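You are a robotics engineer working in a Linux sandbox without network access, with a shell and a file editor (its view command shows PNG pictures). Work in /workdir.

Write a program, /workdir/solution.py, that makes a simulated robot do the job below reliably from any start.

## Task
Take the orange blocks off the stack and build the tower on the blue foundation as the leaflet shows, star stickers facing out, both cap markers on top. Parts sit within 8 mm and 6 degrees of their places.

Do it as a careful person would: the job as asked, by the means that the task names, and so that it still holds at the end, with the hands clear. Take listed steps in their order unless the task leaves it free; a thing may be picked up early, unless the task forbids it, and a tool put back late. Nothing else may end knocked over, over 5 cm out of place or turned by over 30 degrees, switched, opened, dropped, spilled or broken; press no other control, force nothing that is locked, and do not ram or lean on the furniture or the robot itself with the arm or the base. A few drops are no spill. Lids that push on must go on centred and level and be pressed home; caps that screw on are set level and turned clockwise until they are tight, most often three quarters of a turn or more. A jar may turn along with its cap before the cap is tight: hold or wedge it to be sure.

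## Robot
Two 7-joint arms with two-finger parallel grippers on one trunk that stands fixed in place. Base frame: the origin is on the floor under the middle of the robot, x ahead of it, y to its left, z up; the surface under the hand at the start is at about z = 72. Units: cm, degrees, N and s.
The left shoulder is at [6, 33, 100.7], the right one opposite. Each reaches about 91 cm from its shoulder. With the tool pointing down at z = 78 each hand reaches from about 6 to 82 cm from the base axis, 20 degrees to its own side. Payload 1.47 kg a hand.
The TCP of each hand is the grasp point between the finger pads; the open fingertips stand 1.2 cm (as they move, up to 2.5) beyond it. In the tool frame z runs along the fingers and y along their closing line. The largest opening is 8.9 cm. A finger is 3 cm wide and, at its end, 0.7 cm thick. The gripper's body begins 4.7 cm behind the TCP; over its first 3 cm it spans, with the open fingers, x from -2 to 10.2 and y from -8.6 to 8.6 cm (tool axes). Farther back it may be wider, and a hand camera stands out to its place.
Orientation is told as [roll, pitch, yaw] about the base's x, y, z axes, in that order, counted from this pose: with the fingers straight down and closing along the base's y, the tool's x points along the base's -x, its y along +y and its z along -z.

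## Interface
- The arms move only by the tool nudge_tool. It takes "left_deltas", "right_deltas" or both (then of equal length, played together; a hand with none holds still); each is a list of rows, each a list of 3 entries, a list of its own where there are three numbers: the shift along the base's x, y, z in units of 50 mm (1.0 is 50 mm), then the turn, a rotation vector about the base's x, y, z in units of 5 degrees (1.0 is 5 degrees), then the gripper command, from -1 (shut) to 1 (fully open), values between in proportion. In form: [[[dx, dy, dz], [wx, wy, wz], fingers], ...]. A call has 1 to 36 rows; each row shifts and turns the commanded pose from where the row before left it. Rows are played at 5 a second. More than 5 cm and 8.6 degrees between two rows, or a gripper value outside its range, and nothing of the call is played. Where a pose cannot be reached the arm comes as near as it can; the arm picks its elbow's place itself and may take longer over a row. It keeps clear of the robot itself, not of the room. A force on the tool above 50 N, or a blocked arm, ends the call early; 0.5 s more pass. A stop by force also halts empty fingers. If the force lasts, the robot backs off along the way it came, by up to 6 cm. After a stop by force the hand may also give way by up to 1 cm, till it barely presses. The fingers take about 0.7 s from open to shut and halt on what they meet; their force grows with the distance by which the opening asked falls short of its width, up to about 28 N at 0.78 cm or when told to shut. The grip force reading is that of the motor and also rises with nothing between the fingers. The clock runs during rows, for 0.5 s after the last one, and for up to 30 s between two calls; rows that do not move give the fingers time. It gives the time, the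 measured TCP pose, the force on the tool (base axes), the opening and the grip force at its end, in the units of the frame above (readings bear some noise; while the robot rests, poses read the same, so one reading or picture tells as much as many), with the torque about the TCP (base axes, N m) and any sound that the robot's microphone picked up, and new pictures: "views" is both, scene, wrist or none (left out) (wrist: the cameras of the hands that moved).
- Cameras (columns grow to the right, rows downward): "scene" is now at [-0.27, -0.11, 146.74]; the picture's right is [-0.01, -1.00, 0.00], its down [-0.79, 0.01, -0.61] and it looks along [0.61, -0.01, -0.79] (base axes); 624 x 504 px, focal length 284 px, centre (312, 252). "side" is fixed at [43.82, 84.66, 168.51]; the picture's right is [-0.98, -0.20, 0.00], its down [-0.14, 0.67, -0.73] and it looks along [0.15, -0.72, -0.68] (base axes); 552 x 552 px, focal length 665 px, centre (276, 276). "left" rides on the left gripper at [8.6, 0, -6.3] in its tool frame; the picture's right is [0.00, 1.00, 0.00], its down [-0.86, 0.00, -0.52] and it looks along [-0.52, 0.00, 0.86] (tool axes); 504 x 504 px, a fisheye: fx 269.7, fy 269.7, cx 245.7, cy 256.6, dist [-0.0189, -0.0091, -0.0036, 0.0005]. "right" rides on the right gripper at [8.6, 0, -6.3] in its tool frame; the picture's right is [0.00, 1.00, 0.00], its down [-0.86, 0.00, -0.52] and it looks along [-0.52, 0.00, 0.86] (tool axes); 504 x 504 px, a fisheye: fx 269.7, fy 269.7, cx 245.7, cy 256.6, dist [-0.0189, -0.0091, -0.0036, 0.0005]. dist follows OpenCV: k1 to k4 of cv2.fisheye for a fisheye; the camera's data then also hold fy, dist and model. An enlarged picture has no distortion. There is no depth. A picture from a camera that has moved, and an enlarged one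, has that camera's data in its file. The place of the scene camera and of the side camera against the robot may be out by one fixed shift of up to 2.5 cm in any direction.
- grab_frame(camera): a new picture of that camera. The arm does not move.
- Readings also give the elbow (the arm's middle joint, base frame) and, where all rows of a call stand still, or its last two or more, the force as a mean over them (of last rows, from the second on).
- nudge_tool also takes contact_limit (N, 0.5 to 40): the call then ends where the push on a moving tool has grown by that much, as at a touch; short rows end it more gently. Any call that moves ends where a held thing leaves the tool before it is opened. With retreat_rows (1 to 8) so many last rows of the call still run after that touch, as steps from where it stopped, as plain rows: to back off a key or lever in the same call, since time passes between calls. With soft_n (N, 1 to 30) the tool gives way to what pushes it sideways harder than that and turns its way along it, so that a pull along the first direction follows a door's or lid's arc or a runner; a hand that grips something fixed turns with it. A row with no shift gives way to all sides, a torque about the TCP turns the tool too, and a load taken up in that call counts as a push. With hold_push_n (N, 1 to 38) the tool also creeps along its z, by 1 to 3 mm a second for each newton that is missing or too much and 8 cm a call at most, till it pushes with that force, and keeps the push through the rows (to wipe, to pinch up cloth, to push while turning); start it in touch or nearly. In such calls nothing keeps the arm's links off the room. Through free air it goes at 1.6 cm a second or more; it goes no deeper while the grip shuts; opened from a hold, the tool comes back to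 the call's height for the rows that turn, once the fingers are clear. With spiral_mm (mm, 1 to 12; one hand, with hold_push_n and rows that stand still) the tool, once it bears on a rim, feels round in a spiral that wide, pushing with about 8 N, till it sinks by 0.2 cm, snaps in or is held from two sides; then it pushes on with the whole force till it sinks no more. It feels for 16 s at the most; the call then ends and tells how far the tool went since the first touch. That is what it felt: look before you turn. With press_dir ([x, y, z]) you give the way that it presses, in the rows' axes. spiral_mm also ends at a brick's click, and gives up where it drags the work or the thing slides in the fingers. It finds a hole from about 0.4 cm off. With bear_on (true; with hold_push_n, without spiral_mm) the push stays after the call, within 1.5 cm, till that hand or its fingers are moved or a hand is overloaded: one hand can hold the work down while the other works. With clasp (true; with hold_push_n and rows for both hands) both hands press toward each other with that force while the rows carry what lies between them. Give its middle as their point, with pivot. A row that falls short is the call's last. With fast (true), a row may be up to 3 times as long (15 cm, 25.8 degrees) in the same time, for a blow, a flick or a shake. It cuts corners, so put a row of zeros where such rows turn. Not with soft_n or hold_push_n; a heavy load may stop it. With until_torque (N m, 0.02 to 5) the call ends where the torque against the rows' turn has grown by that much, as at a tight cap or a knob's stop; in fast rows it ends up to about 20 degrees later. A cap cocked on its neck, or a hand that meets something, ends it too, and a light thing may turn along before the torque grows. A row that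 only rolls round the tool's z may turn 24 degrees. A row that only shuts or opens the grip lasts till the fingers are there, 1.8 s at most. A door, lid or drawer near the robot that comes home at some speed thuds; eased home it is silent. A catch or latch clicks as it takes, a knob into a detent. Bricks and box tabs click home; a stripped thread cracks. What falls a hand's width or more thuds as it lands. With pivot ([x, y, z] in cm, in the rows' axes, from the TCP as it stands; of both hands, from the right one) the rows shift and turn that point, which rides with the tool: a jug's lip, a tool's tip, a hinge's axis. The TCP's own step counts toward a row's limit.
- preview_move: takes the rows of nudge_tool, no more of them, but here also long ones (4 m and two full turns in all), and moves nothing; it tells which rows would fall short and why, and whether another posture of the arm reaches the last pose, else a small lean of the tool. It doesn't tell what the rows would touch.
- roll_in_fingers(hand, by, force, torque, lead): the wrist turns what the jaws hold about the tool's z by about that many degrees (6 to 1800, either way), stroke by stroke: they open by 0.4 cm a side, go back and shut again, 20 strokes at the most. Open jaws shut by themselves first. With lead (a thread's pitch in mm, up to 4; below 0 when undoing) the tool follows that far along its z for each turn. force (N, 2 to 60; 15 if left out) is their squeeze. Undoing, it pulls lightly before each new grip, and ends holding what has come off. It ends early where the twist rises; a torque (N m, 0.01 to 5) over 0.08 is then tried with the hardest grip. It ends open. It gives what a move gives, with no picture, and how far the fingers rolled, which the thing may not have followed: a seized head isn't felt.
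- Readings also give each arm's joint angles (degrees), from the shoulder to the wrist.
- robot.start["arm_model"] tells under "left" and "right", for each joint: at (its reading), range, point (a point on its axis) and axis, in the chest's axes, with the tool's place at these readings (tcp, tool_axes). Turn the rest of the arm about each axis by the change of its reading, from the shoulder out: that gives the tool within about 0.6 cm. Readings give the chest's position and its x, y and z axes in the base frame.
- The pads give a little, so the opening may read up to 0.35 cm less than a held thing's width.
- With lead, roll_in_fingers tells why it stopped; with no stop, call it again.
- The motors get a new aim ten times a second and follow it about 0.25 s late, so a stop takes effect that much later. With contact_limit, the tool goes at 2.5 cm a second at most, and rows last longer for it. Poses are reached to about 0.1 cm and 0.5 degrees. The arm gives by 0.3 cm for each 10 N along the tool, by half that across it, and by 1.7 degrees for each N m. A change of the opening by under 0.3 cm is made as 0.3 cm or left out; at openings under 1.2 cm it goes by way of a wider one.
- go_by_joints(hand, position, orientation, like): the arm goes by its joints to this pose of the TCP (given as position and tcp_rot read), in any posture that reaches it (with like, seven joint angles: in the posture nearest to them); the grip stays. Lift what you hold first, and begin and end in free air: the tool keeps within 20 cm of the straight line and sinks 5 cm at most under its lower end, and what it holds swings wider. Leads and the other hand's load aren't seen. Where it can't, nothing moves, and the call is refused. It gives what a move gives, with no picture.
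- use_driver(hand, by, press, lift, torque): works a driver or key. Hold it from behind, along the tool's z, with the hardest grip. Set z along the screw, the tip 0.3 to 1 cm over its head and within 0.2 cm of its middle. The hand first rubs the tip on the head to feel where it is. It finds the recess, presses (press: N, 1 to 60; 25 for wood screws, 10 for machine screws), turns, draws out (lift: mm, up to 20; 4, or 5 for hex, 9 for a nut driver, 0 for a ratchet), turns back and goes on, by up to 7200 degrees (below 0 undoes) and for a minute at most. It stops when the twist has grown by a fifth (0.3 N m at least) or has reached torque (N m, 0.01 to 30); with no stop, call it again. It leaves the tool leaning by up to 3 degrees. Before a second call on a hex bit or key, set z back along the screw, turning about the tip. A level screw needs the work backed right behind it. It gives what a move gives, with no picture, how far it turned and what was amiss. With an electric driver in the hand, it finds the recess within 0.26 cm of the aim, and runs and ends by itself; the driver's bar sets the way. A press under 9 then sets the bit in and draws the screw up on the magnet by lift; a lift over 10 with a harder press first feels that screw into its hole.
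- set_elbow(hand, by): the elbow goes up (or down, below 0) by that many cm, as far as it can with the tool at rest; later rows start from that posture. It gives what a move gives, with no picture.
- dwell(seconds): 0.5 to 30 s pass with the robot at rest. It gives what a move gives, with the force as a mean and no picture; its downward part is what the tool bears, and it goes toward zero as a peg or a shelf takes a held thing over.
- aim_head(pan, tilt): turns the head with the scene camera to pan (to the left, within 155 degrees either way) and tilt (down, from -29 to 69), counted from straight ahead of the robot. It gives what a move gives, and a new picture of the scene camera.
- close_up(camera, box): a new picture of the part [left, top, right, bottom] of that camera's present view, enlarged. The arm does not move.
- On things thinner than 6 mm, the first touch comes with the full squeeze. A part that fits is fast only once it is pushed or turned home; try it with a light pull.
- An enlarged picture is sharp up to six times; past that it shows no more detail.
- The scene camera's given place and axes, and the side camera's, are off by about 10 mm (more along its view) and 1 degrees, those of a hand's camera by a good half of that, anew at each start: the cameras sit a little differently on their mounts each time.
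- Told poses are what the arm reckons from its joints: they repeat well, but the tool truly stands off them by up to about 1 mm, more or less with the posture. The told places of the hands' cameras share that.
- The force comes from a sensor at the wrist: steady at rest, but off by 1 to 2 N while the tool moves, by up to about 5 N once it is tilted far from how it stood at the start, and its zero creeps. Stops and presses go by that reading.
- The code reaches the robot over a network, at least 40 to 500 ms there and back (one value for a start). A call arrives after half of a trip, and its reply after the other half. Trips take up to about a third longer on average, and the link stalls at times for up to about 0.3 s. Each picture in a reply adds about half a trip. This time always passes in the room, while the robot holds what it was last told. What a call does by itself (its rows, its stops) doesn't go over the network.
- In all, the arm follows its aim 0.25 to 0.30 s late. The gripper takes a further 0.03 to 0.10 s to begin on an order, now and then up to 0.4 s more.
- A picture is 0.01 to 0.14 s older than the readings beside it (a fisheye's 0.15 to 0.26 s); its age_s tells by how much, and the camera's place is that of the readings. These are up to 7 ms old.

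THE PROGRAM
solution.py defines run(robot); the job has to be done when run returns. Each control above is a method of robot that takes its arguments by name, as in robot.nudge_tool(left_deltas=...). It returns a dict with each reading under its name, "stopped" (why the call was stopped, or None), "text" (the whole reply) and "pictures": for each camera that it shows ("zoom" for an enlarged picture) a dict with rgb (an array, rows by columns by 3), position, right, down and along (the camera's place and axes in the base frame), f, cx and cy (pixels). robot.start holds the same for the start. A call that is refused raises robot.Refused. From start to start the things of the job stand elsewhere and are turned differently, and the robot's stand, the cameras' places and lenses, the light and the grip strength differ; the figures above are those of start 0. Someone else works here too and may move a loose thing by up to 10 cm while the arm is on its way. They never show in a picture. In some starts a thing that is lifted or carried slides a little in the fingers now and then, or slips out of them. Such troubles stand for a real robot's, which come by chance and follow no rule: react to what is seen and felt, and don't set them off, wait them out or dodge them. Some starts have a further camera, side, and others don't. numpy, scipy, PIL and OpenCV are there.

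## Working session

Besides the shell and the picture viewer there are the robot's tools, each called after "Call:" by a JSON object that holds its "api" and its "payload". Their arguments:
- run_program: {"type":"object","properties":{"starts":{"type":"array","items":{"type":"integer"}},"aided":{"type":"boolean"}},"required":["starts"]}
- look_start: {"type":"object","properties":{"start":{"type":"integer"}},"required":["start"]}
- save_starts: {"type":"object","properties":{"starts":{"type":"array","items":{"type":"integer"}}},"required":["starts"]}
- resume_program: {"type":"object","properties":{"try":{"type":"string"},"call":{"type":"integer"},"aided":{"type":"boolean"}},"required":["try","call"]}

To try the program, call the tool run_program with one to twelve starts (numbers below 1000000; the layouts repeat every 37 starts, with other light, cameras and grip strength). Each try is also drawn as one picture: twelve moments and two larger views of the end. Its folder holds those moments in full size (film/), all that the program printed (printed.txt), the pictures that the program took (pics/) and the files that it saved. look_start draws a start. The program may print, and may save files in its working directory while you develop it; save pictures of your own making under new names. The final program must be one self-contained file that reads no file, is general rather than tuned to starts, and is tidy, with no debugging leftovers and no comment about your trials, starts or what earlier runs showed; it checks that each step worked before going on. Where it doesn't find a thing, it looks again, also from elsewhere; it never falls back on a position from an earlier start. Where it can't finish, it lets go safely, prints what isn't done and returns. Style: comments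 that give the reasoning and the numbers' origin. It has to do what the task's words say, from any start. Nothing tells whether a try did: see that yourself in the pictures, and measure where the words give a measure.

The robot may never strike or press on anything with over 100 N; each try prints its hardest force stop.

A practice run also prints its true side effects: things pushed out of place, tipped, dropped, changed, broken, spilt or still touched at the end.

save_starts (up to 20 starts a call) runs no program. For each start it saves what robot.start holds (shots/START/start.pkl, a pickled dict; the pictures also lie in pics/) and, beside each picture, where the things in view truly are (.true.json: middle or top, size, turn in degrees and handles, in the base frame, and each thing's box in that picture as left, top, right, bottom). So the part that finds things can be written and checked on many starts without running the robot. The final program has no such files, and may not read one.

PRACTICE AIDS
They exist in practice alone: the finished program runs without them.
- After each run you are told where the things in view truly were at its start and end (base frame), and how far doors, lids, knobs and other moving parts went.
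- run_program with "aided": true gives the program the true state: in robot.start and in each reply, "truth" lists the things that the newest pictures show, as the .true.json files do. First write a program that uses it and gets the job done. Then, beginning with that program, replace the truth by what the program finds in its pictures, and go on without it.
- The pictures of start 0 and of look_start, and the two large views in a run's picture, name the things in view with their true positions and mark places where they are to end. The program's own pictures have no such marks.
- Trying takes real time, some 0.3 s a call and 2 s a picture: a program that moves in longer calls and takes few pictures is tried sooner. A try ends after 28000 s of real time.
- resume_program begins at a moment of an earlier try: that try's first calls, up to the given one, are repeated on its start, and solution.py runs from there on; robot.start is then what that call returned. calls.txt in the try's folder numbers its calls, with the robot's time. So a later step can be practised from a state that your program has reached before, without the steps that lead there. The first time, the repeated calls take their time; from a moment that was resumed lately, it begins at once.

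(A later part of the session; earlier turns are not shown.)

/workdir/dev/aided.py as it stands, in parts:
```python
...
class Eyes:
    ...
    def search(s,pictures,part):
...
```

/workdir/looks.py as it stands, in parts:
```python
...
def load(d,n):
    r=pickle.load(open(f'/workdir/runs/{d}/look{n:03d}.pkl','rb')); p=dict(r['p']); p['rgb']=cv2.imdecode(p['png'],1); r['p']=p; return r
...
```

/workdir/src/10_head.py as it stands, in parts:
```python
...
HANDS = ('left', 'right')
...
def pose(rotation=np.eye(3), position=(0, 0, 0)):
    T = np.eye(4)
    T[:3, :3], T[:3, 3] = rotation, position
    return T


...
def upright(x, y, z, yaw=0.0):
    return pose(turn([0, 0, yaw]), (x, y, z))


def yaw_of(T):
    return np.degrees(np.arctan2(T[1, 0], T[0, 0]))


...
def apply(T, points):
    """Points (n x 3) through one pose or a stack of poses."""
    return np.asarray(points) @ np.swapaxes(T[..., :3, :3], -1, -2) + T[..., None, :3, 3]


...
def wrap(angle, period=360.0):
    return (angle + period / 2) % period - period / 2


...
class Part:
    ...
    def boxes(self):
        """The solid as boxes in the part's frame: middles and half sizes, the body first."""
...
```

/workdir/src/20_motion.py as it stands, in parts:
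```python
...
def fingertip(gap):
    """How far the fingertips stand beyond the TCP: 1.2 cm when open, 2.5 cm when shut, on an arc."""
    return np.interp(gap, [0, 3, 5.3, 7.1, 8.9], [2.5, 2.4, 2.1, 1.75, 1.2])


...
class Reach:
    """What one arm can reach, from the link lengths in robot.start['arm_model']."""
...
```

```bash
cd /workdir && cat src/40_plan.py dev/aided.py dev/log.py looks.py ortho.py mock0.py
```

```text
# ---------------------------------------------------------------- the leaflet, and how to get a part to its place

class Slot:
    """A place in the tower, in the foundation's frame."""

    def __init__(self, name, kind, x, y, layer, yaw=0, starred=False):
        self.name, self.kind, self.starred = name, kind, starred
        self.T = upright(x * PITCH, y * PITCH, PLATE + layer * LAYER, yaw)
        self.part = None


def tower_steps():
    """The leaflet's steps 2 to 6, with x to the right and y to the back. Half a turn leaves the tower the same."""
    return [[Slot(f'step 2, block {n + 1}', 'block', x, 0, 0, 90) for n, x in enumerate((-1.5, -0.5, 0.5, 1.5))],
            [Slot(f'step 3, block {n + 1}', 'block', x, 0.5, 1) for n, x in enumerate((-1, 1))],
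            [Slot(f'step 4, block {n + 1}', 'block', x, -0.5, 1) for n, x in enumerate((-1, 1))],
            [Slot('step 5, back starred block', 'block', 0, 0.5, 2, 180, True),
             Slot('step 5, front starred block', 'block', 0, -0.5, 2, 0, True)],
            [Slot('step 6, back cap', 'cap', -0.5, 0.5, 3), Slot('step 6, front cap', 'cap', 0.5, -0.5, 3)]]


class Grips:
    """All ways to hold a kind of part: tool poses in the part's frame, and what each costs.

    The jaws close along a block's length, so that its weight does not turn it between the pads. The hand may
    then lean about that line to reach further. A stud tapers, so a leaning pad bears on its lowest corner
    alone: that corner goes to the stud's middle, right over the block's centre line.
    """

    def __init__(self, kind):
        poses, leans = [], []
        if kind == 'block':
            self.width, self.opening = STUD_WIDTH, 7.4
            for stud, side, lean in itertools.product((-1, 1), (0, 180), (-20, -10, 0, 12, 20, 30, 40, 50, 60)):
                R = turn([lean, 0, 0]) @ turn([0, 0, -90]) @ DOWN
                corner = R @ (-1.5 * np.sign(lean), 0, fingertip(STUD_WIDTH))
                foot = upright(stud * PITCH / 2, 0, LAYER + 0.35, side)       # 0.35 cm under the fingertips
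                poses.append(foot @ pose(R, -corner))
                leans.append(lean)
        else:
            self.width, self.opening = CAP_WALL, 3.4
            for wall, side, lean in itertools.product((0, 90, 180, 270), (0, 180), (-20, -10, 0, 10, 20, 30, 40)):
                R = turn([lean, 0, 0]) @ turn([0, 0, -90]) @ DOWN
                rim = upright(0, 0, 0, wall) @ upright((BODY['cap'][0] - CAP_WALL) / 2, 0, BODY['cap'][2] - 0.3, side)
                poses.append(rim @ pose(R, (0, -0.01 * lean, 0)))             # centred in the 7 cm mouth
                leans.append(lean)
        self.T, leans = np.array(poses), np.array(leans)
        self.cost = np.where(leans < 0, 2 - leans / 5, (leans > 0) * 1.5 + leans / 12 + (leans > 50) * 6)


GRIPS = {kind: Grips(kind) for kind in ('block', 'cap')}
UNSEAT = STUD_HEIGHT + 1.2       # a lift that takes a part off its studs
HOVER = STUD_HEIGHT + 1.7        # where a carried part waits over its place, with room for a slide in the fingers
MARGINS = (1.6, 1.1, 0.6)        # room round a carried part: as planned, and what may be given up on the way
RELAY_COST = 10.0                # a set-down on the way weighs about as much as a very steep lean


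class Spot:
    """Where a part is to be set down: on a plate's studs (pose in the plate's frame) or on the table."""

    def __init__(self, plate, T, tip=0.0, slot=None):
        self.plate, self.local, self.slot = plate, T, slot
        # Beyond the arm's reach a block is brought in tipped up by this angle, its near bottom edge first.
        self.tip = tip

    def seated(self):
        return self.local if self.plate is None else self.plate.T @ self.local

    def released(self):
        edge = upright(-np.sign(self.tip) * BODY['block'][0] / 2, 0, 0)
        return self.seated() @ edge @ pose(turn([0, -self.tip, 0])) @ inverse(edge)

    def receive(self, part):
        """Notes that the part now sits here. Returns the slot that this fills, if any."""
        part.T, part.plate, part.handled = self.seated(), self.plate, True
        if self.slot:
            self.slot.part = part
        return self.slot


class Carry:
    """One hand takes one part, in one grip, to one spot."""

    def __init__(self, hand, part, grip, spot):
        self.hand, self.part, self.grip, self.spot = hand, part, grip, spot
        self.posture = None          # the joint angles to begin with, at the perch over the part


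class Planner:
    def __init__(self, world, reach):
        self.world, self.reach = world, reach

    def sidestep(self, part, T):
        """A small shift away from the parts that stand right beside this pose, to go up or down clear of them."""
        away = np.zeros(2)
        size = np.array(BODY[part.kind][:2]) / 2
        for other in self.world.parts:
            if other is not part and other.kind in GRIPS and abs(other.T[2, 3] - T[2, 3]) < LAYER / 2:
                relative = inverse(T) @ other.T
                gap = abs(relative[:2, 3]) - size - abs(relative[:2, :2]) @ BODY[other.kind][:2] / 2
                if gap.max() < 1.5 and gap.min() < -2:
                    away[gap.argmax()] -= np.sign(relative[gap.argmax(), 3])
        return T[:3, :2] @ np.sign(away) * 1.6

    def grip_costs(self, hand, part, T, lift, obstacles):
        """For each grip, the cost of holding the part at pose T and just over it; infinite where it can't be done."""
        grips, reach = GRIPS[part.kind], self.reach[hand]
        tools = T @ grips.T
        over = shifted(tools, self.sidestep(part, T) + (0, 0, lift))
        spare = np.min([reach.spare(tools), reach.spare(raised(tools, lift)), reach.spare(over)], 0)
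        good = spare >= 0
        if good.any():
            good[good] = (reach.clear(tools[good], body_points(grips.opening), obstacles, 0.8) &
                          reach.clear(tools[good], finger_points(grips.opening), obstacles, 0.1))
        return np.where(good, np.maximum(3 - spare, 0), np.inf)

    def errand(self, part, held, spot):
        """For a part held at this pose in the tool frame: the hover beside the spot, the load's hull, the obstacles."""
        hover = shifted(spot.released() @ inverse(held), self.sidestep(part, spot.seated()) + (0, 0, HOVER))
        return hover, np.vstack([hand_points(GRIPS[part.kind].width), apply(held, part.skin())]), self.world.obstacles(part)

    def options(self, part, T, spots):
        """Carries of the part from pose T to any of the spots, as (cost, carry), the cheapest first."""
        grips, obstacles, found = GRIPS[part.kind], self.world.obstacles(part), []
        # A block that comes in tipped leans over its near end, so nothing may stand there.
        ends = grid([-BODY['block'][0] / 2, BODY['block'][0] / 2], [0], [LAYER])
        spots = [spot for spot in spots if not spot.tip or obstacles.lift_needed(apply(spot.released(), ends), 0.05) < 0]
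        for hand in HANDS:
            taking = grips.cost + self.grip_costs(hand, part, T, UNSEAT, obstacles)
            for spot in spots if np.isfinite(taking).any() else ():
                goal = spot.released()
                cost = taking + self.grip_costs(hand, part, goal, HOVER, obstacles) + 1.5 * abs(spot.tip) + 10 * bool(spot.tip)
                rolls = [self.reach[hand].wrist(P @ grips.T)[1] % 360 for P in (T, goal)]
                cost = cost + abs(rolls[1] - rolls[0]) / 60 + np.linalg.norm(goal[:2, 3] - T[:2, 3]) / 25
                found += [(cost[k], Carry(hand, part, grips.T[k], spot)) for k in np.flatnonzero(np.isfinite(cost))]
        return sorted(found, key=lambda option: option[0])

    def works(self, carry, T):
        """Whether the arm gets through the whole carry, from its perch before to its perch after, in some posture."""
        reach, grasp, held = self.reach[carry.hand], T @ carry.grip, inverse(carry.grip)
        hover, hull, obstacles = self.errand(carry.part, held, carry.spot)
        release = carry.spot.released() @ carry.grip
        lifted = shifted(grasp, self.sidestep(carry.part, T) + (0, 0, UNSEAT))
        empty = hand_points(GRIPS[carry.part.kind].opening)
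        perches = [reach.perch(P, self.world.obstacles()) for P in (grasp, raised(release, 9))]
        ways = [next(reach.routes(perch, raised(P, UNSEAT), empty, obstacles, 1.0, 3.0), None)
                for perch, P in zip(perches, (grasp, release))]
        if ways[0] is None or ways[1] is None:
            return False
        for path in itertools.islice(reach.routes(lifted, hover, hull, obstacles, MARGINS[0], 1.5), 0, 12, 4):
            chain = np.vstack([along(ways[0]), [grasp], along(path), [release], along(ways[1][::-1])])
            carry.posture, room = reach.joints.posture(chain, obstacles)
            if room > 0.3:
                return True
        return False

    def best(self, part, T, spots):
        """The cheapest carry that also has a free path, with its cost."""
        return next(((cost, carry) for cost, carry in self.options(part, T, spots)[:8] if self.works(carry, T)),
                    (np.inf, None))

    def resting_spots(self, part, slots):
        """Free studs where a part can wait to be taken in another grip or by the other hand."""
        spots = []
        for plate in (self.world.stack, self.world.foundation):
            tops = {}                # the highest free stud over each stud of the plate
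            for other in self.world.parts:
                if other is plate or (other.plate is plate and other is not part and other.kind == 'block'):
                    for x, y, z in apply(inverse(plate.T) @ other.T, other.studs()):
                        key = (round(2 * x / PITCH), round(2 * y / PITCH))
                        tops[key] = max(tops.get(key, 0), PLATE + LAYER * round((z - PLATE) / LAYER))
            pairs = itertools.combinations(tops, 2) if part.kind == 'block' else zip(tops, tops)
            for a, b in pairs:
                if tops[a] == tops[b] and abs(a[0] - b[0]) + abs(a[1] - b[1]) <= 2:
                    T = upright((a[0] + b[0]) * PITCH / 4, (a[1] + b[1]) * PITCH / 4, tops[a], 90 * (a[0] == b[0]))
                    # Never on a place that the leaflet keeps for a part to come, and never squeezed between two.
                    kept = plate is self.world.foundation and any(np.allclose(T[:3, 3], s.T[:3, 3], atol=1) for s in slots)
                    if not kept and np.linalg.norm((plate.T @ T)[:3, 3] - part.T[:3, 3]) > 1:
                        spots += [Spot(plate, T @ upright(0, 0, 0, yaw)) for yaw in (0, 180)]
        return spots

    def table_spots(self, part):
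        """Free places on the table. It is convex, so it surely lies under the hull of what stands on it."""
        others = [other for other in self.world.parts if other is not part and other.plate is None]
        feet = np.vstack([apply(other.T, other.skin())[:, :2] for other in others + [part] if other.kind != 'leaflet'])
        hull = cv2.convexHull(feet.astype(np.float32))
        obstacles, spots = self.world.obstacles(part), []
        for x, y in grid(*(np.arange(low, high, 7.0) for low, high in zip(feet.min(0), feet.max(0)))):
            T = upright(x, y, self.world.table)
            rim = apply(T, part.skin()[part.skin()[:, 2] == 0])
            if all(cv2.pointPolygonTest(hull, (float(u), float(v)), True) > -1 for u, v, _ in rim):
                if obstacles.lift_needed(rim + (0, 0, 3.1), np.full(len(rim), 3.0)) < 0:
                    spots.append(Spot(None, T))
        return spots

    def goals(self, slot):
        turns = (0,) if slot.starred else (0, 180) if slot.kind == 'block' else (0, 90, 180, 270)
        return [Spot(self.world.foundation, slot.T @ upright(0, 0, 0, yaw), slot=slot) for yaw in turns]

    def plan(self, parts, slot, later):
        """The first carry on the cheapest way of getting any of the parts into the slot, with that way's cost."""
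        for tips in ((0,), (4, 8, 12, 16, 20))[:2 if slot.kind == 'block' else 1]:
            spots = [Spot(goal.plate, goal.local, sign * tip, slot)
                     for goal in self.goals(slot) for tip in tips for sign in (1, -1)[:1 + bool(tip)]]
            cost, carry = min((self.best(part, part.T, spots) for part in parts), key=lambda option: option[0])
            relays = []
            for part in parts if cost > RELAY_COST + 5 + 1.5 * tips[0] else ():
                for rest in self.resting_spots(part, later):
                    second = self.options(part, rest.seated(), spots)
                    first = self.options(part, part.T, [rest]) if second else []
                    if first:
                        relays.append((first[0][0] + second[0][0] + RELAY_COST, part, rest))
            for estimate, part, rest in sorted(relays, key=lambda relay: relay[0])[:10]:
                if estimate < cost:
                    first, second = self.best(part, part.T, [rest]), self.best(part, rest.seated(), spots)
                    if first[0] + second[0] + RELAY_COST < cost:
                        cost, carry = first[0] + second[0] + RELAY_COST, first[1]
            if carry:
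                break
        return cost, carry

    def candidates(self, slot, slots):
        """The parts that may go into a slot next: strays and waiting ones first, then the stack from the top."""
        used = [other.part for other in slots]
        parts = [part for part in self.world.parts if part.kind == slot.kind and part.starred == slot.starred
                 and part not in used and not self.world.covered(part)]
        rank = {part: 99 if part.plate is not self.world.stack or part.handled else round(part.T[2, 3] / LAYER)
                for part in parts}
        return [part for part in parts if rank[part] == max(rank.values())]

    def next_carry(self, slot, slots):
        parts = self.candidates(slot, slots)
        return self.plan(parts, slot, [other for other in slots if not other.part]) if parts else (np.inf, None)

    @contextlib.contextmanager
    def in_thought(self, slots):
        """Whatever is done to the world and the slots in here is undone again."""
        parts = list(self.world.parts)
        saved = [(thing, dict(vars(thing))) for thing in parts + slots]
        try:
            yield
        finally:
            self.world.parts = parts
            for thing, state in saved:
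                vars(thing).update(state)

    def rehearse(self, order, slots):
        """What it would cost to fill these slots in this order."""
        total = 0.0
        with self.in_thought(slots):
            for slot in order:
                for _ in range(3):
                    cost, carry = self.next_carry(slot, slots)
                    if carry is None or carry.spot.receive(carry.part):
                        break
                    total += RELAY_COST + 5
                total += min(cost, 100)
        return total

    def rescue(self, slots):
        """A carry that brings a cap out from where the finished tower would hide it, if there is such a cap."""
        caps = [part for part in self.world.parts if part.kind == 'cap' and part not in [slot.part for slot in slots]]
        goals = [goal for slot in slots if slot.kind == 'cap' and not slot.part for goal in self.goals(slot)]
        for cap in caps:
            spots = None
            with self.in_thought(slots):
                self.world.parts += [Part('block', self.world.foundation.T @ slot.T) for slot in slots
                                     if slot.kind == 'block' and not slot.part]
                if self.best(cap, cap.T, goals)[1] is None:
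                    spots = sorted((self.best(cap, spot.seated(), goals)[0], k, spot)
                                   for k, spot in enumerate(self.table_spots(cap)))
            for cost, _, spot in spots or ():
                turned = [Spot(None, spot.local @ upright(0, 0, 0, yaw)) for yaw in (0, 90, 180, 270)]
                carry = self.best(cap, cap.T, turned)[1] if np.isfinite(cost) else None
                if carry:
                    return carry
        return None

import pickle, time
class Eyes:
    def __init__(s,robot,world,arms): s.arms=arms; s.robot,s.world,s.n,s.known,s.t,s.tilt=robot,world,0,[],0,0; s.t0=time.time()
    def now(s): return s.robot.dwell(seconds=0.5)['t']
    def look(s,arm):
        r=s.robot.grab_frame(camera=arm.hand); p=dict(r['pictures'][arm.hand]); s.n+=1
        import inspect; where=inspect.stack()[1].function
        p['png']=cv2.imencode('.png',p.pop('rgb'))[1]
        rec=dict(p=p,T=arm.T,gap=arm.gap,hand=arm.hand,truth=r['truth'],where=where,parts=[(q.kind,q.T.copy(),q.starred) for q in s.world.parts],focus=getattr(s,'focus',None),arms={h:dict(T=a.T,gap=a.gap,angles=a.angles,held=a.held,load=s.world.parts.index(a.load) if a.load else None) for h,a in s.arms.items()})
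        pickle.dump(rec,open(f'look{s.n:03d}.pkl','wb')); return rec
    def things(s,pictures):
        out={}
        for p in pictures:
            for t in p['truth']: out[(t['name'],tuple(t['centre']))]=t
        return list(out.values())
    def kind(s,t): return {'practice block':'block','starred practice block':'block','cap marker':'cap','foundation plate':'foundation','stack plate':'stack','leaflet':'leaflet'}[t['name']]
    def pose_of(s,t,like=None):
        k=s.kind(t); yaw=t['yaw']+(90 if k in('block','stack','leaflet') else 0)
        if like is not None: yaw=yaw_of(like)+wrap(yaw-yaw_of(like),90 if k=='cap' else 180)
        return upright(t['centre'][0],t['centre'][1],t['centre'][2]-t['size'][2]/2,yaw)
    def discover(s,pictures):
        w=s.world; T=s.things(pictures)
        for t in T:
            k=s.kind(t); q=Part(k,s.pose_of(t,np.eye(4)),t['name'].startswith('star')); w.parts.append(q)
            if k in('foundation','stack'): setattr(w,k,q)
            if k in('foundation','stack','cap'): q.T[2,3]=72
        low=[q for q in w.parts if q.kind=='block' and q.T[2,3]<80]
        print('found',[q.kind for q in w.parts])
        if w.stack is None:
            w.stack=Part('stack',upright(*np.mean([q.T[:2,3] for q in low],0),72,yaw_of(low[0].T))); w.parts.append(w.stack)
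        for q in w.parts:
            if q.kind=='block': q.plate=w.stack
    def nearest(s,kind,T,pictures):
        c=[t for t in s.things(pictures) if s.kind(t)==kind]
        return min(c,key=lambda t:np.linalg.norm(s.pose_of(t)[:3,3]-T[:3,3])) if c else None
    def confirm(s,part,pictures):
        s.focus=s.world.parts.index(part)
        t=s.nearest(part.kind,part.T,pictures)
        if t is None: print('   not in truth',part.kind); return True
        T=s.pose_of(t,part.T); s.tilt=t['tilt']; d=difference(T,part.T)
        if d[0]>0.5 or d[1]>2: print('   MOVED',part.kind,np.round(T[:3,3]-part.T[:3,3],1),round(d[1]),t['tilt'])
        if d[0]>5: return False
        if part.kind in('foundation','stack'): T[2,3]=72
        s.world.move(part,T); return True
    def in_hand(s,arm,pictures):
        part,held=arm.load,arm.held
        P=arm.T@held; t=s.nearest(part.kind,P,pictures); h=t['size'][2]/2
        d=np.array(t['centre'])-apply(P,[(0,0,h)])[0]; dy=wrap(yaw_of(s.pose_of(t,P))-yaw_of(P))
        print('   in hand',np.round(P[:3,:3].T@d,2),'yaw',round(dy,1),'tilt',t['tilt'],'model tilt',round(tilt_of(P),1),'gap',arm.gap)
        if t['tilt']<tilt_of(P)+3: arm.held=inverse(arm.T)@shifted(P,d)
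    def debug(s,what,arm):
        if what!='hover': print('  ',what,arm.gap,arm.force)
    def search(s,pictures,part):
        T=s.things(pictures); w=s.world
        for k in('foundation','stack'):
            q=getattr(w,k); t=s.nearest(k,q.T,pictures)
            if t:
                P=s.pose_of(t,q.T); P[2,3]=72
                if difference(P,q.T)[0]>0.5: print('   plate moved',k,P[:3,3]-q.T[:3,3],difference(P,q.T))
                w.move(q,P)
        lost=[]
        for q in w.parts:
            if q.kind in('block','cap'):
                t=s.nearest(q.kind,q.T,pictures)
                if np.linalg.norm(s.pose_of(t)[:3,3]-q.T[:3,3])<1 and t in T and t['tilt']<3: T.remove(t); q.T=s.pose_of(t,q.T)
                else: lost.append(q)
        for q in lost:
            c=[t for t in T if s.kind(t)==q.kind]; print('   lost',q.kind,q.T[:3,3],c)
            if len(c)!=1 or c[0]['tilt']>3: raise GiveUp('lost')
            q.T=s.pose_of(c[0],q.T)
            if q.T[2,3]<73: q.plate=None
    def finish(s,job):
        print('done',s.now(),'real',round(time.time()-s.t0))

import json as _json
class Logged:
    def __init__(s,robot):
        s.r=robot; s.start=robot.start; s.Refused=robot.Refused; s.f=open('log.jsonl','w'); s.n=0
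    def __getattr__(s,name):
        def call(**k):
            r=getattr(s.r,name)(**k); s.n+=1
            rec={a:b for a,b in r.items() if a not in('pictures','text','truth')}
            rec['extra']=[x for x in r['text'].split('\n') if not x.startswith(('left_','right_','t:','chest','head'))]
            rec['truth']=[(t['name'],t['centre'],t['yaw'],t['tilt']) for t in r.get('truth') or []]
            s.f.write(_json.dumps(dict(n=s.n,call=name,args=k,reply=rec),default=lambda o:np.asarray(o).tolist())+'\n'); s.f.flush()
            return r
        return call
_run=run
def run(robot):
    import sys
    out=sys.stdout; 
    with open('out.txt','w',buffering=1) as f, contextlib.redirect_stdout(f):
        try: _run(Logged(robot))
        except Exception:
            import traceback; print(traceback.format_exc())
    print('\n'.join(l[:200] for l in open('out.txt').read().split('\n') if any(w in l for w in('TROUBLE','MOVED','gave','done','Error','lost','not ')))[-900:])
import pickle,glob,cv2,numpy as np,sys
def load(d,n):
    r=pickle.load(open(f'/workdir/runs/{d}/look{n:03d}.pkl','rb')); p=dict(r['p']); p['rgb']=cv2.imdecode(p['png'],1); r['p']=p; return r
if __name__=='__main__':
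    d=sys.argv[1]; cols=int(sys.argv[2]); ims=[]
    for n in map(int,sys.argv[3:]):
        r=load(d,n); im=r['p']['rgb'][...,::-1].copy(); cv2.putText(im,f"{n} {r['hand']} {r['where']}",(5,20),0,.6,(255,255,255),2); ims.append(im)
    while len(ims)%cols: ims.append(ims[0]*0)
    cv2.imwrite('v/m.png',np.vstack([np.hstack(ims[i:i+cols]) for i in range(0,len(ims),cols)]))
import pickle,numpy as np,cv2,sys
def proj(p,P):
    d=P-np.array(p['position']); x,y,z=d@np.array(p['right']),d@np.array(p['down']),d@np.array(p['along'])
    if p.get('model'):
        r=np.hypot(x,y); t=np.arctan2(r,z); k=p['dist']; s=t*(1+k[0]*t**2+k[1]*t**4+k[2]*t**6+k[3]*t**8)/r
        s[t>1.1]=1e3
        return p['f']*x*s+p['cx'],p['fy']*y*s+p['cy']
    z=np.where(z>1,z,1e-3); return p['f']*x/z+p['cx'],p['f']*y/z+p['cy']
def ortho(p,z=72,S=2):
    xs=np.arange(120,0,-1/S); ys=np.arange(90,-120,-1/S); X,Y=np.meshgrid(xs,ys,indexing='ij')
    u,v=proj(p,np.dstack([X,Y,X*0+z])); im=cv2.remap(p['rgb'],u.astype('f'),v.astype('f'),cv2.INTER_LINEAR)[...,::-1].copy()
    for x in range(0,120,20): cv2.line(im,(0,(120-x)*S),(6,(120-x)*S),(0,0,255)); cv2.putText(im,str(x),(6,(120-x)*S),0,.35,(0,0,255))
    for y in range(-100,90,20): cv2.line(im,((90-y)*S,0),((90-y)*S,999),(0,255,0) if y==-80 else (90,90,90)); cv2.putText(im,str(y),((90-y)*S,10),0,.35,(0,0,255))
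    return im
if __name__=='__main__':
    ims=[]
    for i in map(int,sys.argv[2:]):
        s=pickle.load(open(f'shots/{i}/start.pkl','rb')); im=ortho(s['pictures'][sys.argv[1]]); cv2.putText(im,str(i),(5,30),0,.7,(255,255,0),2); ims.append(im)
    cv2.imwrite('v/m.png',np.vstack([np.hstack(ims[i:i+4]) for i in range(0,len(ims),4)]))
import pickle,sys,io,contextlib as cl
exec(open('/workdir/solution.py').read())
src=open('/workdir/offplan.py').read(); exec(src[src.index('from truth'):src.index('def tag')])
class Refused(Exception): pass
class Robot:
    Refused=Refused
    def __init__(s,i):
        s.start=pickle.load(open(f'/workdir/shots/{i}/start.pkl','rb')); s.r=dict(s.start); s.t=0; s.i=i; s.width=5.3; s.J={h:Joints(s.start,h) for h in HANDS}
        s.q={h:np.array(s.start[h+'_joint angles'],float) for h in HANDS}; s.aim={h:s.J[h].forward(s.q[h])[0] for h in HANDS}
    def out(s,h):
        T=s.J[h].forward(s.q[h])[0]; s.r[h+'_position']=T[:3,3]; s.r[h+'_tcp_rot']=Rotation.from_matrix(T[:3,:3]@DOWN).as_euler('xyz',degrees=True); s.r[h+'_joint angles']=s.q[h]; s.r['stopped']=None; return s.r
    def go_by_joints(s,hand,position,orientation,like):
        s.t+=abs(s.q[hand]-like).max()/50+1; s.q[hand]=np.array(like); s.aim[hand]=s.J[hand].forward(s.q[hand])[0]; return s.out(hand)
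    def nudge_tool(s,contact_limit=None,**k):
        for key,rows in k.items():
            h=key.split('_')[0]; assert 1<=len(rows)<=36; J=s.J[h]
            for d,w,g in rows:
                assert np.linalg.norm(d)<=1 and np.linalg.norm(w)*5<=8.6,(d,w)
                for _ in range(2):
                    A=s.aim[h]; s.aim[h]=pose(turn(2.5*np.array(w))@A[:3,:3],A[:3,3]+2.5*np.array(d))
                    for _ in range(2): s.q[h]=np.clip(J.toward(s.q[h][None],s.aim[h])[0],*J.range.T)
            s.t+=len(rows)*.2+.6; s.r[h+'_finger_gap']=max(4.45*(g+1),s.width if g==-1 else 0)
        return s.out(h)
class Eyes:
    tilt=0
    def __init__(s,robot,w,arms): s.robot,s.w=robot,w
    def now(s): return s.robot.t
    def look(s,arm): return None
    def discover(s,p): vars(s.w).update(vars(world(s.robot.i)))
    def confirm(s,part,p): s.robot.width=0.8 if part.kind=='cap' else 5.3; return True
    def in_hand(s,arm,p): pass
    def debug(s,*a): pass
    def search(s,*a): pass
    def finish(s,j): print('done',round(s.robot.t))
for i in [int(a) for a in sys.argv[1:]] or range(37):
    o=io.StringIO()
    with cl.redirect_stdout(o): _run(Robot(i))
    print(i,[l for l in o.getvalue().split('\n') if 'TROUBLE' in l or 'gave' in l or 'done' in l],flush=True)
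```

```bash
cd /workdir && ls runs && ls runs/015_start41 | head -80 && python3 looks.py 015_start41 4 1 2 3 4 5 6 7 8 9 10 11 12
```

```text
003_start24
004_start24
005_start24
006_start24
007_start18
008_start29
009_start29
010_start29
010_start5
011_start29
011_start5
011_start7
012_start29
012_start5
012_start7
013_start0
013_start1
013_start13
013_start14
013_start15
013_start18
013_start25
013_start29
013_start34
013_start4
013_start5
013_start8
014_start5
015_start37
015_start38
015_start41
015_start42
015_start49
015_start50
015_start51
015_start52
015_start55
015_start62
015_start68
015_start71
calls.txt
film
film.png
log.jsonl
look001.pkl
look002.pkl
look003.pkl
look004.pkl
look005.pkl
look006.pkl
look007.pkl
look008.pkl
look009.pkl
look010.pkl
look011.pkl
look012.pkl
look013.pkl
look014.pkl
look015.pkl
look016.pkl
look017.pkl
look018.pkl
look019.pkl
look020.pkl
look021.pkl
look022.pkl
look023.pkl
look024.pkl
look025.pkl
look026.pkl
look027.pkl
look028.pkl
look029.pkl
look030.pkl
look031.pkl
look032.pkl
look033.pkl
look034.pkl
look035.pkl
look036.pkl
look037.pkl
look038.pkl
look039.pkl
look040.pkl
look041.pkl
look042.pkl
look043.pkl
look044.pkl
look045.pkl
look046.pkl
look047.pkl
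look048.pkl
look049.pkl
look050.pkl
look051.pkl
look052.pkl
look053.pkl
look054.pkl
look055.pkl
look056.pkl
look057.pkl
look058.pkl
look059.pkl
look060.pkl
look061.pkl
look062.pkl
look063.pkl
look064.pkl
look065.pkl
look066.pkl
look067.pkl
look068.pkl
look069.pkl
look070.pkl
look071.pkl
look072.pkl
look073.pkl
look074.pkl
look075.pkl
look076.pkl
```

View /workdir/v/m.png

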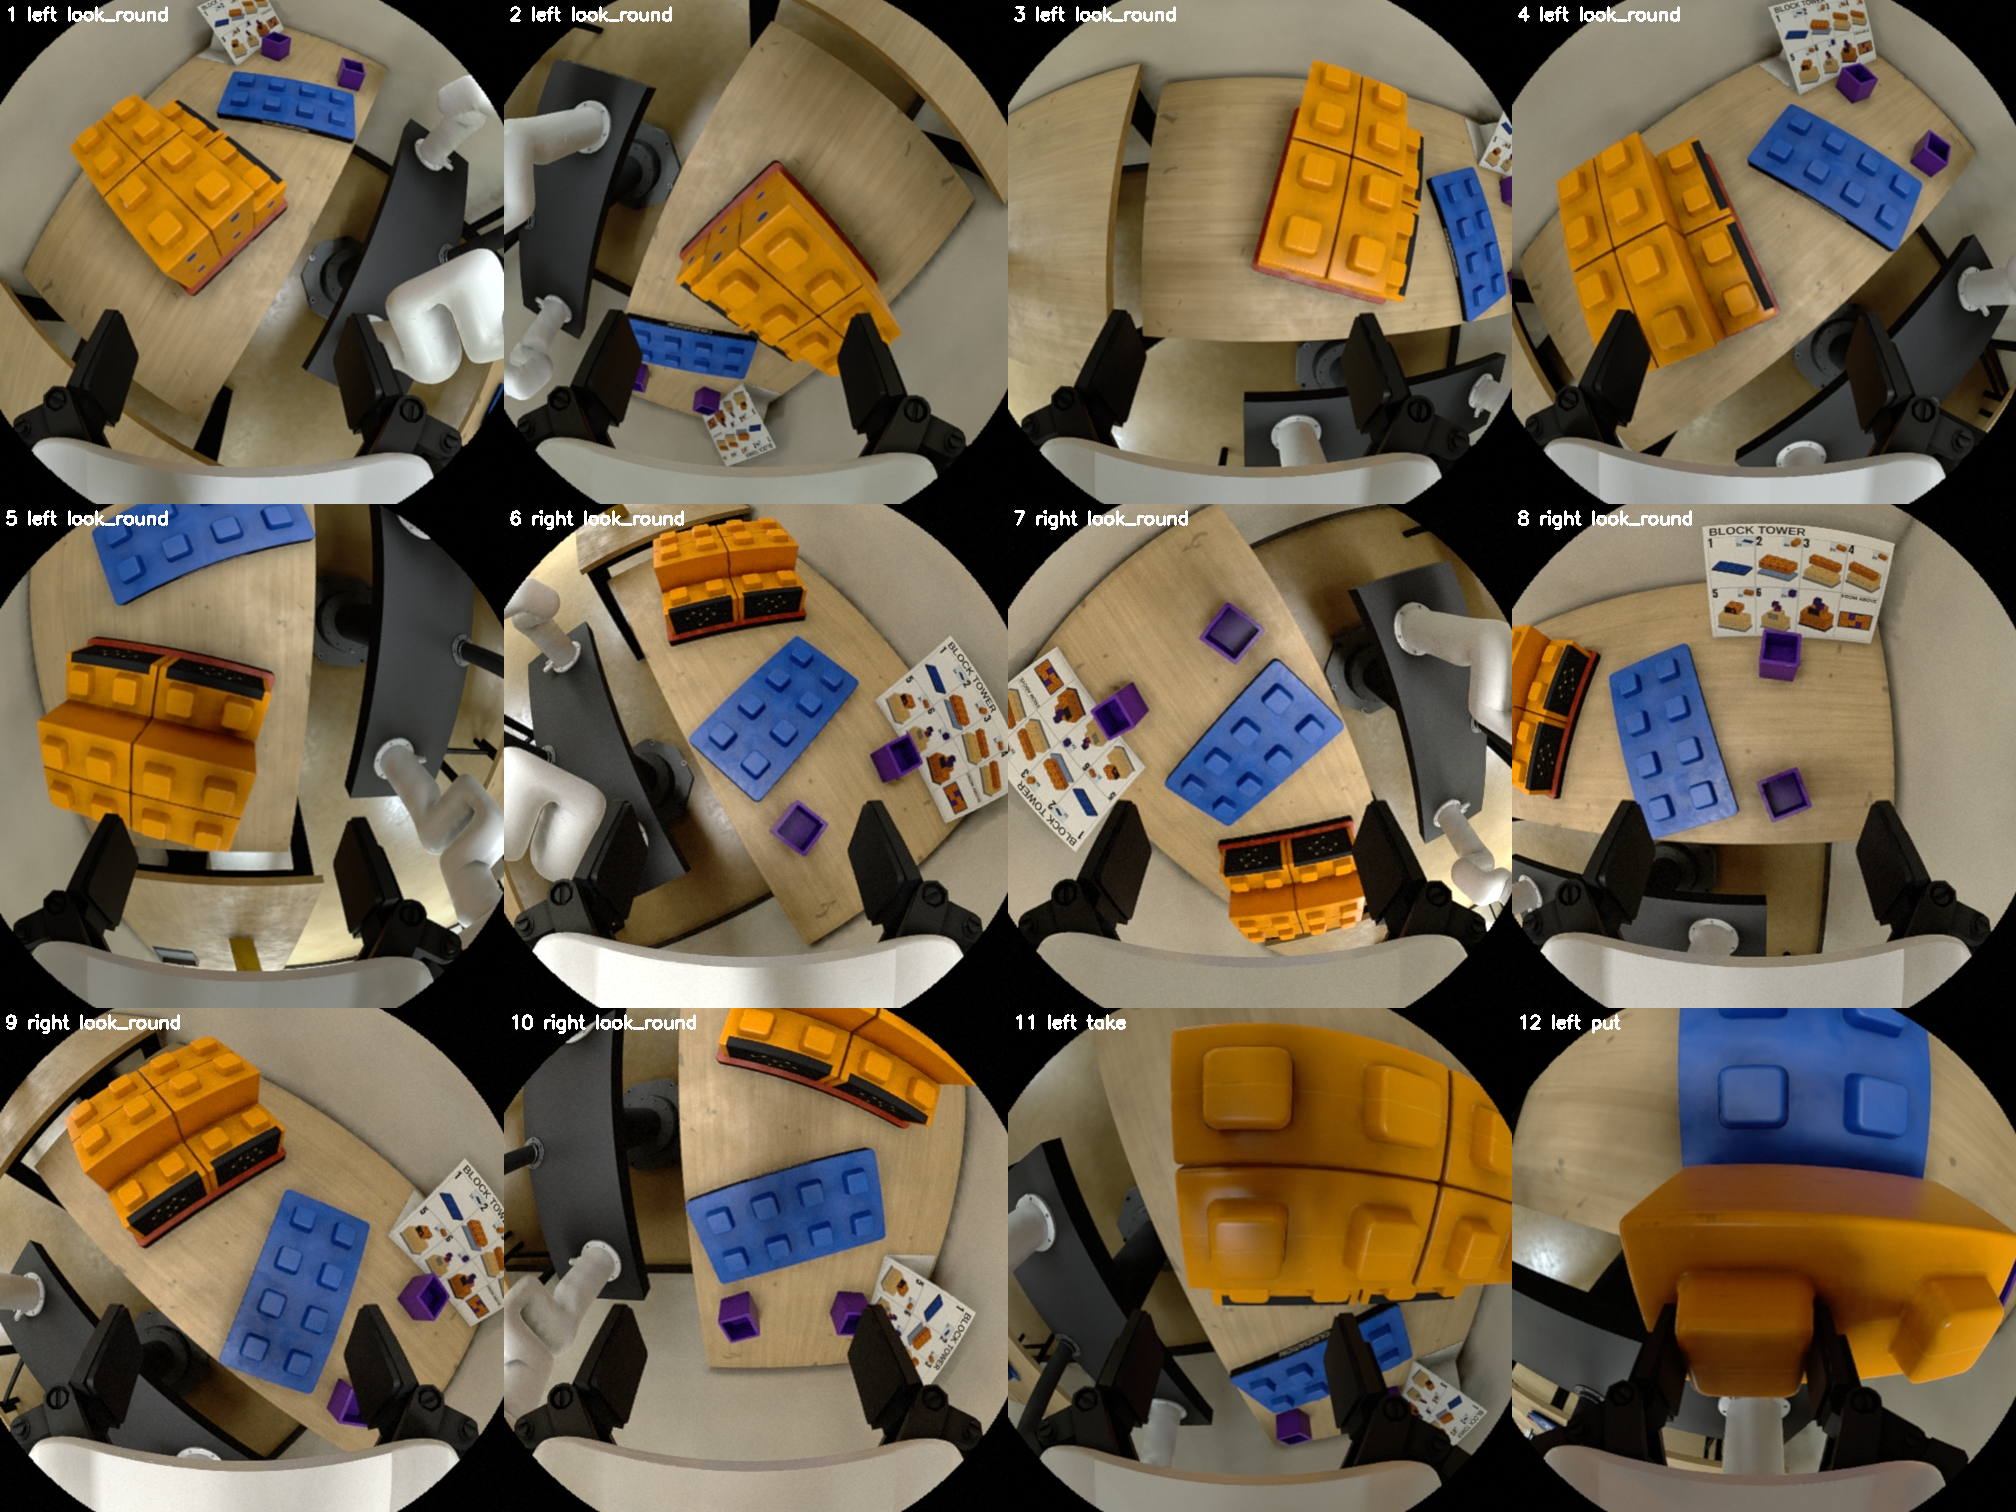

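```bash
cd /workdir && for d in runs/015_* runs/013_*; do python3 - "$d" <<'E'
import sys,re,numpy as np
L=open(sys.argv[1]+'/out.txt').read().split('\n'); head=''
for l in L:
    if re.match(r'\d+s',l): head=l
    if 'in hand' in l:
        v=np.array(re.search(r'\[(.*?)\]',l).group(1).split(),float); yaw=float(l.split('yaw')[1].split()[0]); t=float(l.split('tilt')[1].split()[0]); mt=float(l.split('model tilt')[1].split()[0])
        if abs(v[:2]).max()>0.25 or abs(yaw)>1.2 or abs(t-mt)>2 or abs(v[2])>.5: print(sys.argv[1][5:],head[:55],'|',l.strip())
E
done | cut -c1-190 | head -70; python3 - <<'E'
import glob,pickle,numpy as np
for d in sorted(glob.glob('/workdir/runs/015_*')):
    F=[]
    for f in sorted(glob.glob(d+'/look*.pkl')):
        r=pickle.load(open(f,'rb'))
        F+=[(*t['centre'],t['yaw']) for t in r['truth'] if t['name']=='foundation plate']
    F=np.array(F); print(d[-8:],F[0],np.ptp(F,axis=0).round(2))
print(r['truth'][:3]); print({k:v for k,v in r['p'].items() if k!='png'})
E
```

```text
015_start38 472s step 6, front cap right lean 40 tip 0 [ 61.  -51.6 | in hand [ 0.11 -0.01 -0.91] yaw -0.0 tilt 4 model tilt 0.2 gap 0.8
015_start41 132s step 2, block 3 left lean 30 tip 0 [77.5 30.1 85.2 | in hand [-0.11 -0.06 -0.69] yaw -0.0 tilt 1 model tilt 0.4 gap 5.08
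015_start41 210s step 3, block 2 right lean 20 tip 0 [54.9 25.6 75. | in hand [-0.   -0.03 -0.68] yaw -0.2 tilt 1 model tilt 0.1 gap 5.04
015_start41 294s step 4, block 2 right lean 50 tip 0 [57.6 35.5 75. | in hand [ 0.03 -0.02 -0.55] yaw -0.0 tilt 1 model tilt 0.2 gap 5.13
015_start50 73s step 2, block 1 right lean 20 tip 0 [53.1 22.1 85.2 | in hand [-0.    0.07 -0.63] yaw -0.1 tilt 1 model tilt 0.4 gap 5.12
015_start50 388s step 4, block 1 right lean 0 tip 0 [53.3 11.8 85.2 | in hand [-0.15  0.06 -0.59] yaw -0.1 tilt 1 model tilt 0.1 gap 5.15
015_start51 269s None left lean 20 tip 0.0 [67.4 43.9 75. ] [ 58.4  | in hand [-0.11 -0.04 -0.68] yaw 0.1 tilt 1 model tilt 0.1 gap 5.08
015_start55 466s step 6, front cap right lean 20 tip 0 [ 36.8 -49.8 | in hand [-0.05 -0.12 -0.61] yaw 0.4 tilt 1 model tilt 0.2 gap 0.79
015_start68 49s step 2, block 4 left lean 40 tip 0 [64.8 40.7 85.2] | in hand [-0.14 -0.02 -1.13] yaw -0.1 tilt 2 model tilt 0.2 gap 4.91
015_start68 340s step 4, block 1 left lean 0 tip 0 [62.6 50.8 75. ] | in hand [-0.2   0.02 -0.62] yaw -0.0 tilt 1 model tilt 0.1 gap 5.11
013_start1 122s step 2, block 2 left lean 12 tip 0 [47.7 43.5 85.2 | in hand [-0.01  0.07 -2.03] yaw 0.8 tilt 1 model tilt 0.5 gap 4.69
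013_start1 254s step 4, block 2 left lean 50 tip 16 [67.9 47.9 75. | in hand [-0.22  0.09 -0.83] yaw 0.9 tilt 14 model tilt 15.9 gap 5.07
_start37 [69.6 -9.7 74.8 11. ] [0. 0. 0. 0.]
_start38 [  71.3   -8.3   74.8 -161. ] [0. 0. 0. 0.]
_start41 [  56.1  -22.3   74.8 -162. ] [0. 0. 0. 0.]
_start42 [  73.8  -11.6   74.8 -170. ] [0. 0. 0. 0.]
_start49 [ 67.8  -5.1  74.8 175. ] [0. 0. 0. 0.]
_start50 [ 45.5 -31.9  74.8  84. ] [0. 0. 0. 0.]
_start51 [  69.8  -13.3   74.8 -163. ] [0. 0. 0. 0.]
_start52 [ 68.3  -7.   74.8 -38. ] [0. 0. 0. 0.]
_start55 [ 73.  -10.2  74.8  90. ] [0. 0. 0. 0.]
_start62 [ 73.7  -7.5  74.8 176. ] [0. 0. 0. 0.]
_start68 [ 64.5  -6.9  74.8 178. ] [0. 0. 0. 0.]
_start71 [  48.7  -14.5   74.8 -167. ] [0. 0. 0. 0.]
[{'name': 'foundation plate', 'centre': [48.7, -14.5, 74.8], 'size': [43.7, 23.0, 5.5], 'yaw': -167.0, 'tilt': 0, 'foot_top_z': [72.0, 77.5]}, {'name': 'practice block', 'centre': [63.8, -11.0, 81.3], 'size': [10.1, 20.3, 12.7], 'yaw': -167.0, 'tilt': 0, 'foot_top_z': [75.0, 87.7]}, {'name': 'practice block', 'centre': [53.8, -13.4, 81.3], 'size': [10.1, 20.3, 12.7], 'yaw': -167.0, 'tilt': 0, 'foot_top_z': [75.0, 87.7]}]
{'position': array([ 52.43,   4.27, 101.92]), 'right': array([-0.984 , -0.1783, -0.0017]), 'down': array([-0.1534,  0.8417,  0.5177]), 'along': array([-0.0909,  0.5096, -0.8556]), 'f': 269.7, 'cx': 245.7, 'cy': 256.6, 'fy': 269.7, 'dist': array([-0.0189, -0.0091, -0.0036,  0.0005]), 'model': 'fisheye', 'age_s': 0.209}
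```

```bash
cd /workdir
cat > src/30_view.py <<'E'


# ---------------------------------------------------------------- pictures

# What a pixel shows. PALE is a dull orange, as under a highlight; BLIND is the hand itself or the lens's rim.
OTHER, ORANGE, BLUE, PURPLE, RED, DARK, PALE, BLIND = range(8)
COLOUR = {'block': ORANGE, 'cap': PURPLE, 'foundation': BLUE, 'stack': RED, 'leaflet': OTHER}


def classify(rgb):
    """The colour class of each pixel. Wood has the blocks' hue but at most two thirds of their saturation."""
    hue, saturation, value = cv2.split(cv2.cvtColor(cv2.blur(rgb, (3, 3)), cv2.COLOR_RGB2HSV))
    vivid = saturation > 0.93 - (value - 40) * 0.0018         # grain and haze weigh more in the shade
    return np.select([(hue > 195) & (hue < 242) & (saturation > 0.35) & (value > 24),
                      (hue >= 242) & (hue < 330) & (saturation > 0.35) & (value > 16),
                      value < 32,
                      (hue > 17) & (hue < 45) & vivid,
                      ((hue <= 17) | (hue > 345)) & (saturation > 0.45),
                      (hue > 17) & (hue < 28) & (saturation > 0.3) & (value > 150)],
                     [BLUE, PURPLE, DARK, ORANGE, RED, PALE], OTHER).astype(np.uint8)


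def hand_boxes(gap):
    """Boxes round the fingers, their links and the gripper's body, in the tool frame: middles and half sizes."""
    spans = [((-2.4, 2.4), (-5.4, 5.4), (-12, -4.3))]
    for side in (-1, 1):
        spans += [((-1.8, 1.8), side * (gap / 2 + np.array([-0.2, 1.6])), (-3.5, fingertip(gap) + 0.3)),
                  ((-1.8, 1.8), side * (gap / 2 + np.array([-0.6, 3.6])), (-7, -1.5))]
    spans = np.array(spans)
    return spans.mean(2), abs(np.diff(spans)[..., 0]) / 2


def enter(T, boxes, origin, rays):
    """How far each ray goes till it enters each of the boxes at pose T (rays x boxes); infinite where it misses."""
    middles, halves = boxes
    local = np.float32(rays @ T[:3, :3])[:, None]
    local[local == 0] = 1e-9
    middle, half = np.float32(middles - (origin - T[:3, 3]) @ T[:3, :3]) / local, np.float32(halves) / abs(local)
    near, far = (middle - half).max(2), (middle + half).min(2)
    return np.where((near < far) & (near > 0), near, np.inf)


def cast(parts, origin, rays):
    """How far each ray goes till it meets one of the parts, and that part's colour."""
    distance, colour = np.full(len(rays), np.inf), np.full(len(rays), OTHER)
    for part in parts:
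        middles, halves = boxes = part.boxes()
        line = apply(part.T, middles[:1])[0] - origin
        toward = np.flatnonzero(np.maximum(rays @ line, 0) ** 2 > line @ line - (np.linalg.norm(halves[0]) + 3) ** 2)
        reached = enter(part.T, boxes, origin, rays[toward]).min(1, initial=np.inf)
        nearer = reached < distance[toward]
        distance[toward[nearer]], colour[toward[nearer]] = reached[nearer], COLOUR[part.kind]
    return distance, colour


class Camera:
    """A hand's fisheye camera: its lens, and how it sits on its mount."""

    def __init__(self, picture):
        self.focal, self.centre = np.array([picture['f'], picture['fy']]), np.array([picture['cx'], picture['cy']])
        self.angles = np.linspace(0, 1.4, 200)                # radians off the axis ...
        self.radii = self.angles * np.polyval([*picture['dist'][::-1], 1], self.angles ** 2)     # ... and in the picture
        self.size = np.array(picture['rgb'].shape[1::-1])
        self.all_rays = self.rays(np.stack(np.meshgrid(*map(np.arange, self.size)), -1))
        self.mount = np.eye(4)       # from the told place to the true one

    def rays(self, pixels):
        flat = (pixels - self.centre) / self.focal
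        radius = np.linalg.norm(flat, axis=-1, keepdims=True) + 1e-9
        angle = np.interp(radius, self.radii, self.angles)
        return np.concatenate([flat / radius * np.sin(angle), np.cos(angle)], -1)

    def pixels(self, points):
        aside = np.hypot(points[..., 0], points[..., 1]) + 1e-9
        radius = np.interp(np.arctan2(aside, points[..., 2]), self.angles, self.radii)
        return points[..., :2] * (radius / aside)[..., None] * self.focal + self.centre


class View:
    """One picture of a hand camera, with the camera's pose (x right, y down, z along its view)."""
    FIELD = np.radians(62)           # the lens's black rim begins this far off its axis

    def __init__(self, picture, camera, arm, other):
        self.camera = camera
        axes = Rotation.from_matrix(np.transpose([picture[axis] for axis in ('right', 'down', 'along')]))
        self.told = pose(axes.as_matrix(), picture['position'])
        self.T = self.told @ camera.mount
        self.rgb = np.float32(picture['rgb'])
        self.classes = classify(self.rgb)
        rays = camera.all_rays.reshape(-1, 3)
        hidden = np.isfinite(enter(arm.T, hand_boxes(arm.gap), self.T[:3, 3], rays @ self.T[:3, :3].T)).any(1)
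        hidden |= rays[:, 2] < np.cos(self.FIELD)
        self.classes[hidden.reshape(self.classes.shape)] = BLIND

    def project(self, points):
        return self.camera.pixels((points - self.T[:3, 3]) @ self.T[:3, :3])

    def at(self, image, pixels):
        """The values of a map of the picture's size at these pixels; off the picture, those of its blind corner."""
        index = np.rint(pixels).astype(int)
        index[((index < 0) | (index >= self.camera.size)).any(-1)] = 0
        return image[index[..., 1], index[..., 0]]
E
cat > vt.py <<'E'
"""offline vision test helpers"""
import glob,pickle,sys,time,types
for f in sorted(glob.glob('/workdir/src/*.py')):
    if f.split('/')[-1]<'50': exec(compile(open(f).read(),f,'exec'))
from looks import load
KIND={'practice block':'block','starred practice block':'block','cap marker':'cap','foundation plate':'foundation','stack plate':'stack','leaflet':'leaflet'}
def true_pose(t,like=None):
    k=KIND[t['name']]; yaw=t['yaw']+(90 if k in('block','stack','leaflet') else 0)
    if like is not None: yaw=yaw_of(like)+wrap(yaw-yaw_of(like),90 if k=='cap' else 180)
    return upright(t['centre'][0],t['centre'][1],t['centre'][2]-t['size'][2]/2,yaw)
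START=pickle.load(open('/workdir/shots/0/start.pkl','rb'))
REACH={h:Reach(START,h) for h in HANDS}
def fake_arms(r):
    A={}
    for h in HANDS:
        d=r.get('arms',{}).get(h) or (dict(T=r['T'],gap=r['gap'],angles=None,held=None,load=None) if h==r['hand'] else dict(T=upright(0,0,300),gap=8.9,angles=None,held=None,load=None))
        if d['angles'] is None: d['angles']=np.array([0,-60,0,170,0,0,0.])
        A[h]=types.SimpleNamespace(hand=h,reach=REACH[h],**d)
    return A[r['hand']],A[HANDS[r['hand']=='left']]
def view_of(r,cams):
    h=r['hand']
    if h not in cams: cams[h]=Camera(r['p'])
    v=View(r['p'],cams[h],*fake_arms(r)); v.rec=r; v.hand=h; return v
PAL=np.array([(128,128,128),(255,160,0),(0,80,255),(160,0,255),(255,0,0),(0,0,0),(255,255,150),(0,90,0)],np.uint8)
def save(ims,cols,name='v/m.png'):
    ims=list(ims)
    while len(ims)%cols: ims.append(ims[0]*0)
    cv2.imwrite('/workdir/'+name,np.vstack([np.hstack(ims[i:i+cols]) for i in range(0,len(ims),cols)])[...,::-1])
E
cat > t1.py <<'E'
from vt import *
ims=[]
for d,ns in (('015_start41',(1,11,12,63)),('015_start55',(6,13,14,60)),('015_start62',(7,11,12,30))):
    cams={}
    for n in ns:
        t=time.time(); v=view_of(load(d,n),cams); print(time.time()-t,v.rec['gap'])
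        im=np.uint8(v.rgb); m=np.uint8(v.classes==BLIND); im=np.uint8(255*(im/255)**.6); cs,_=cv2.findContours(m,cv2.RETR_LIST,cv2.CHAIN_APPROX_NONE); cv2.drawContours(im,cs,-1,(0,255,0),1); ims.append(im)
save(ims,4)
E
python3 t1.py
```

```text
0.25923943519592285 8.88
0.15967154502868652 7.41
0.1532905101776123 5.29
0.18014049530029297 0.81
0.17043805122375488 8.89
0.17751860618591309 8.89
0.1526503562927246 7.42
0.14868688583374023 8.89
0.164506196975708 8.88
0.14656424522399902 7.41
0.1473088264465332 5.28
0.15301799774169922 8.88
```

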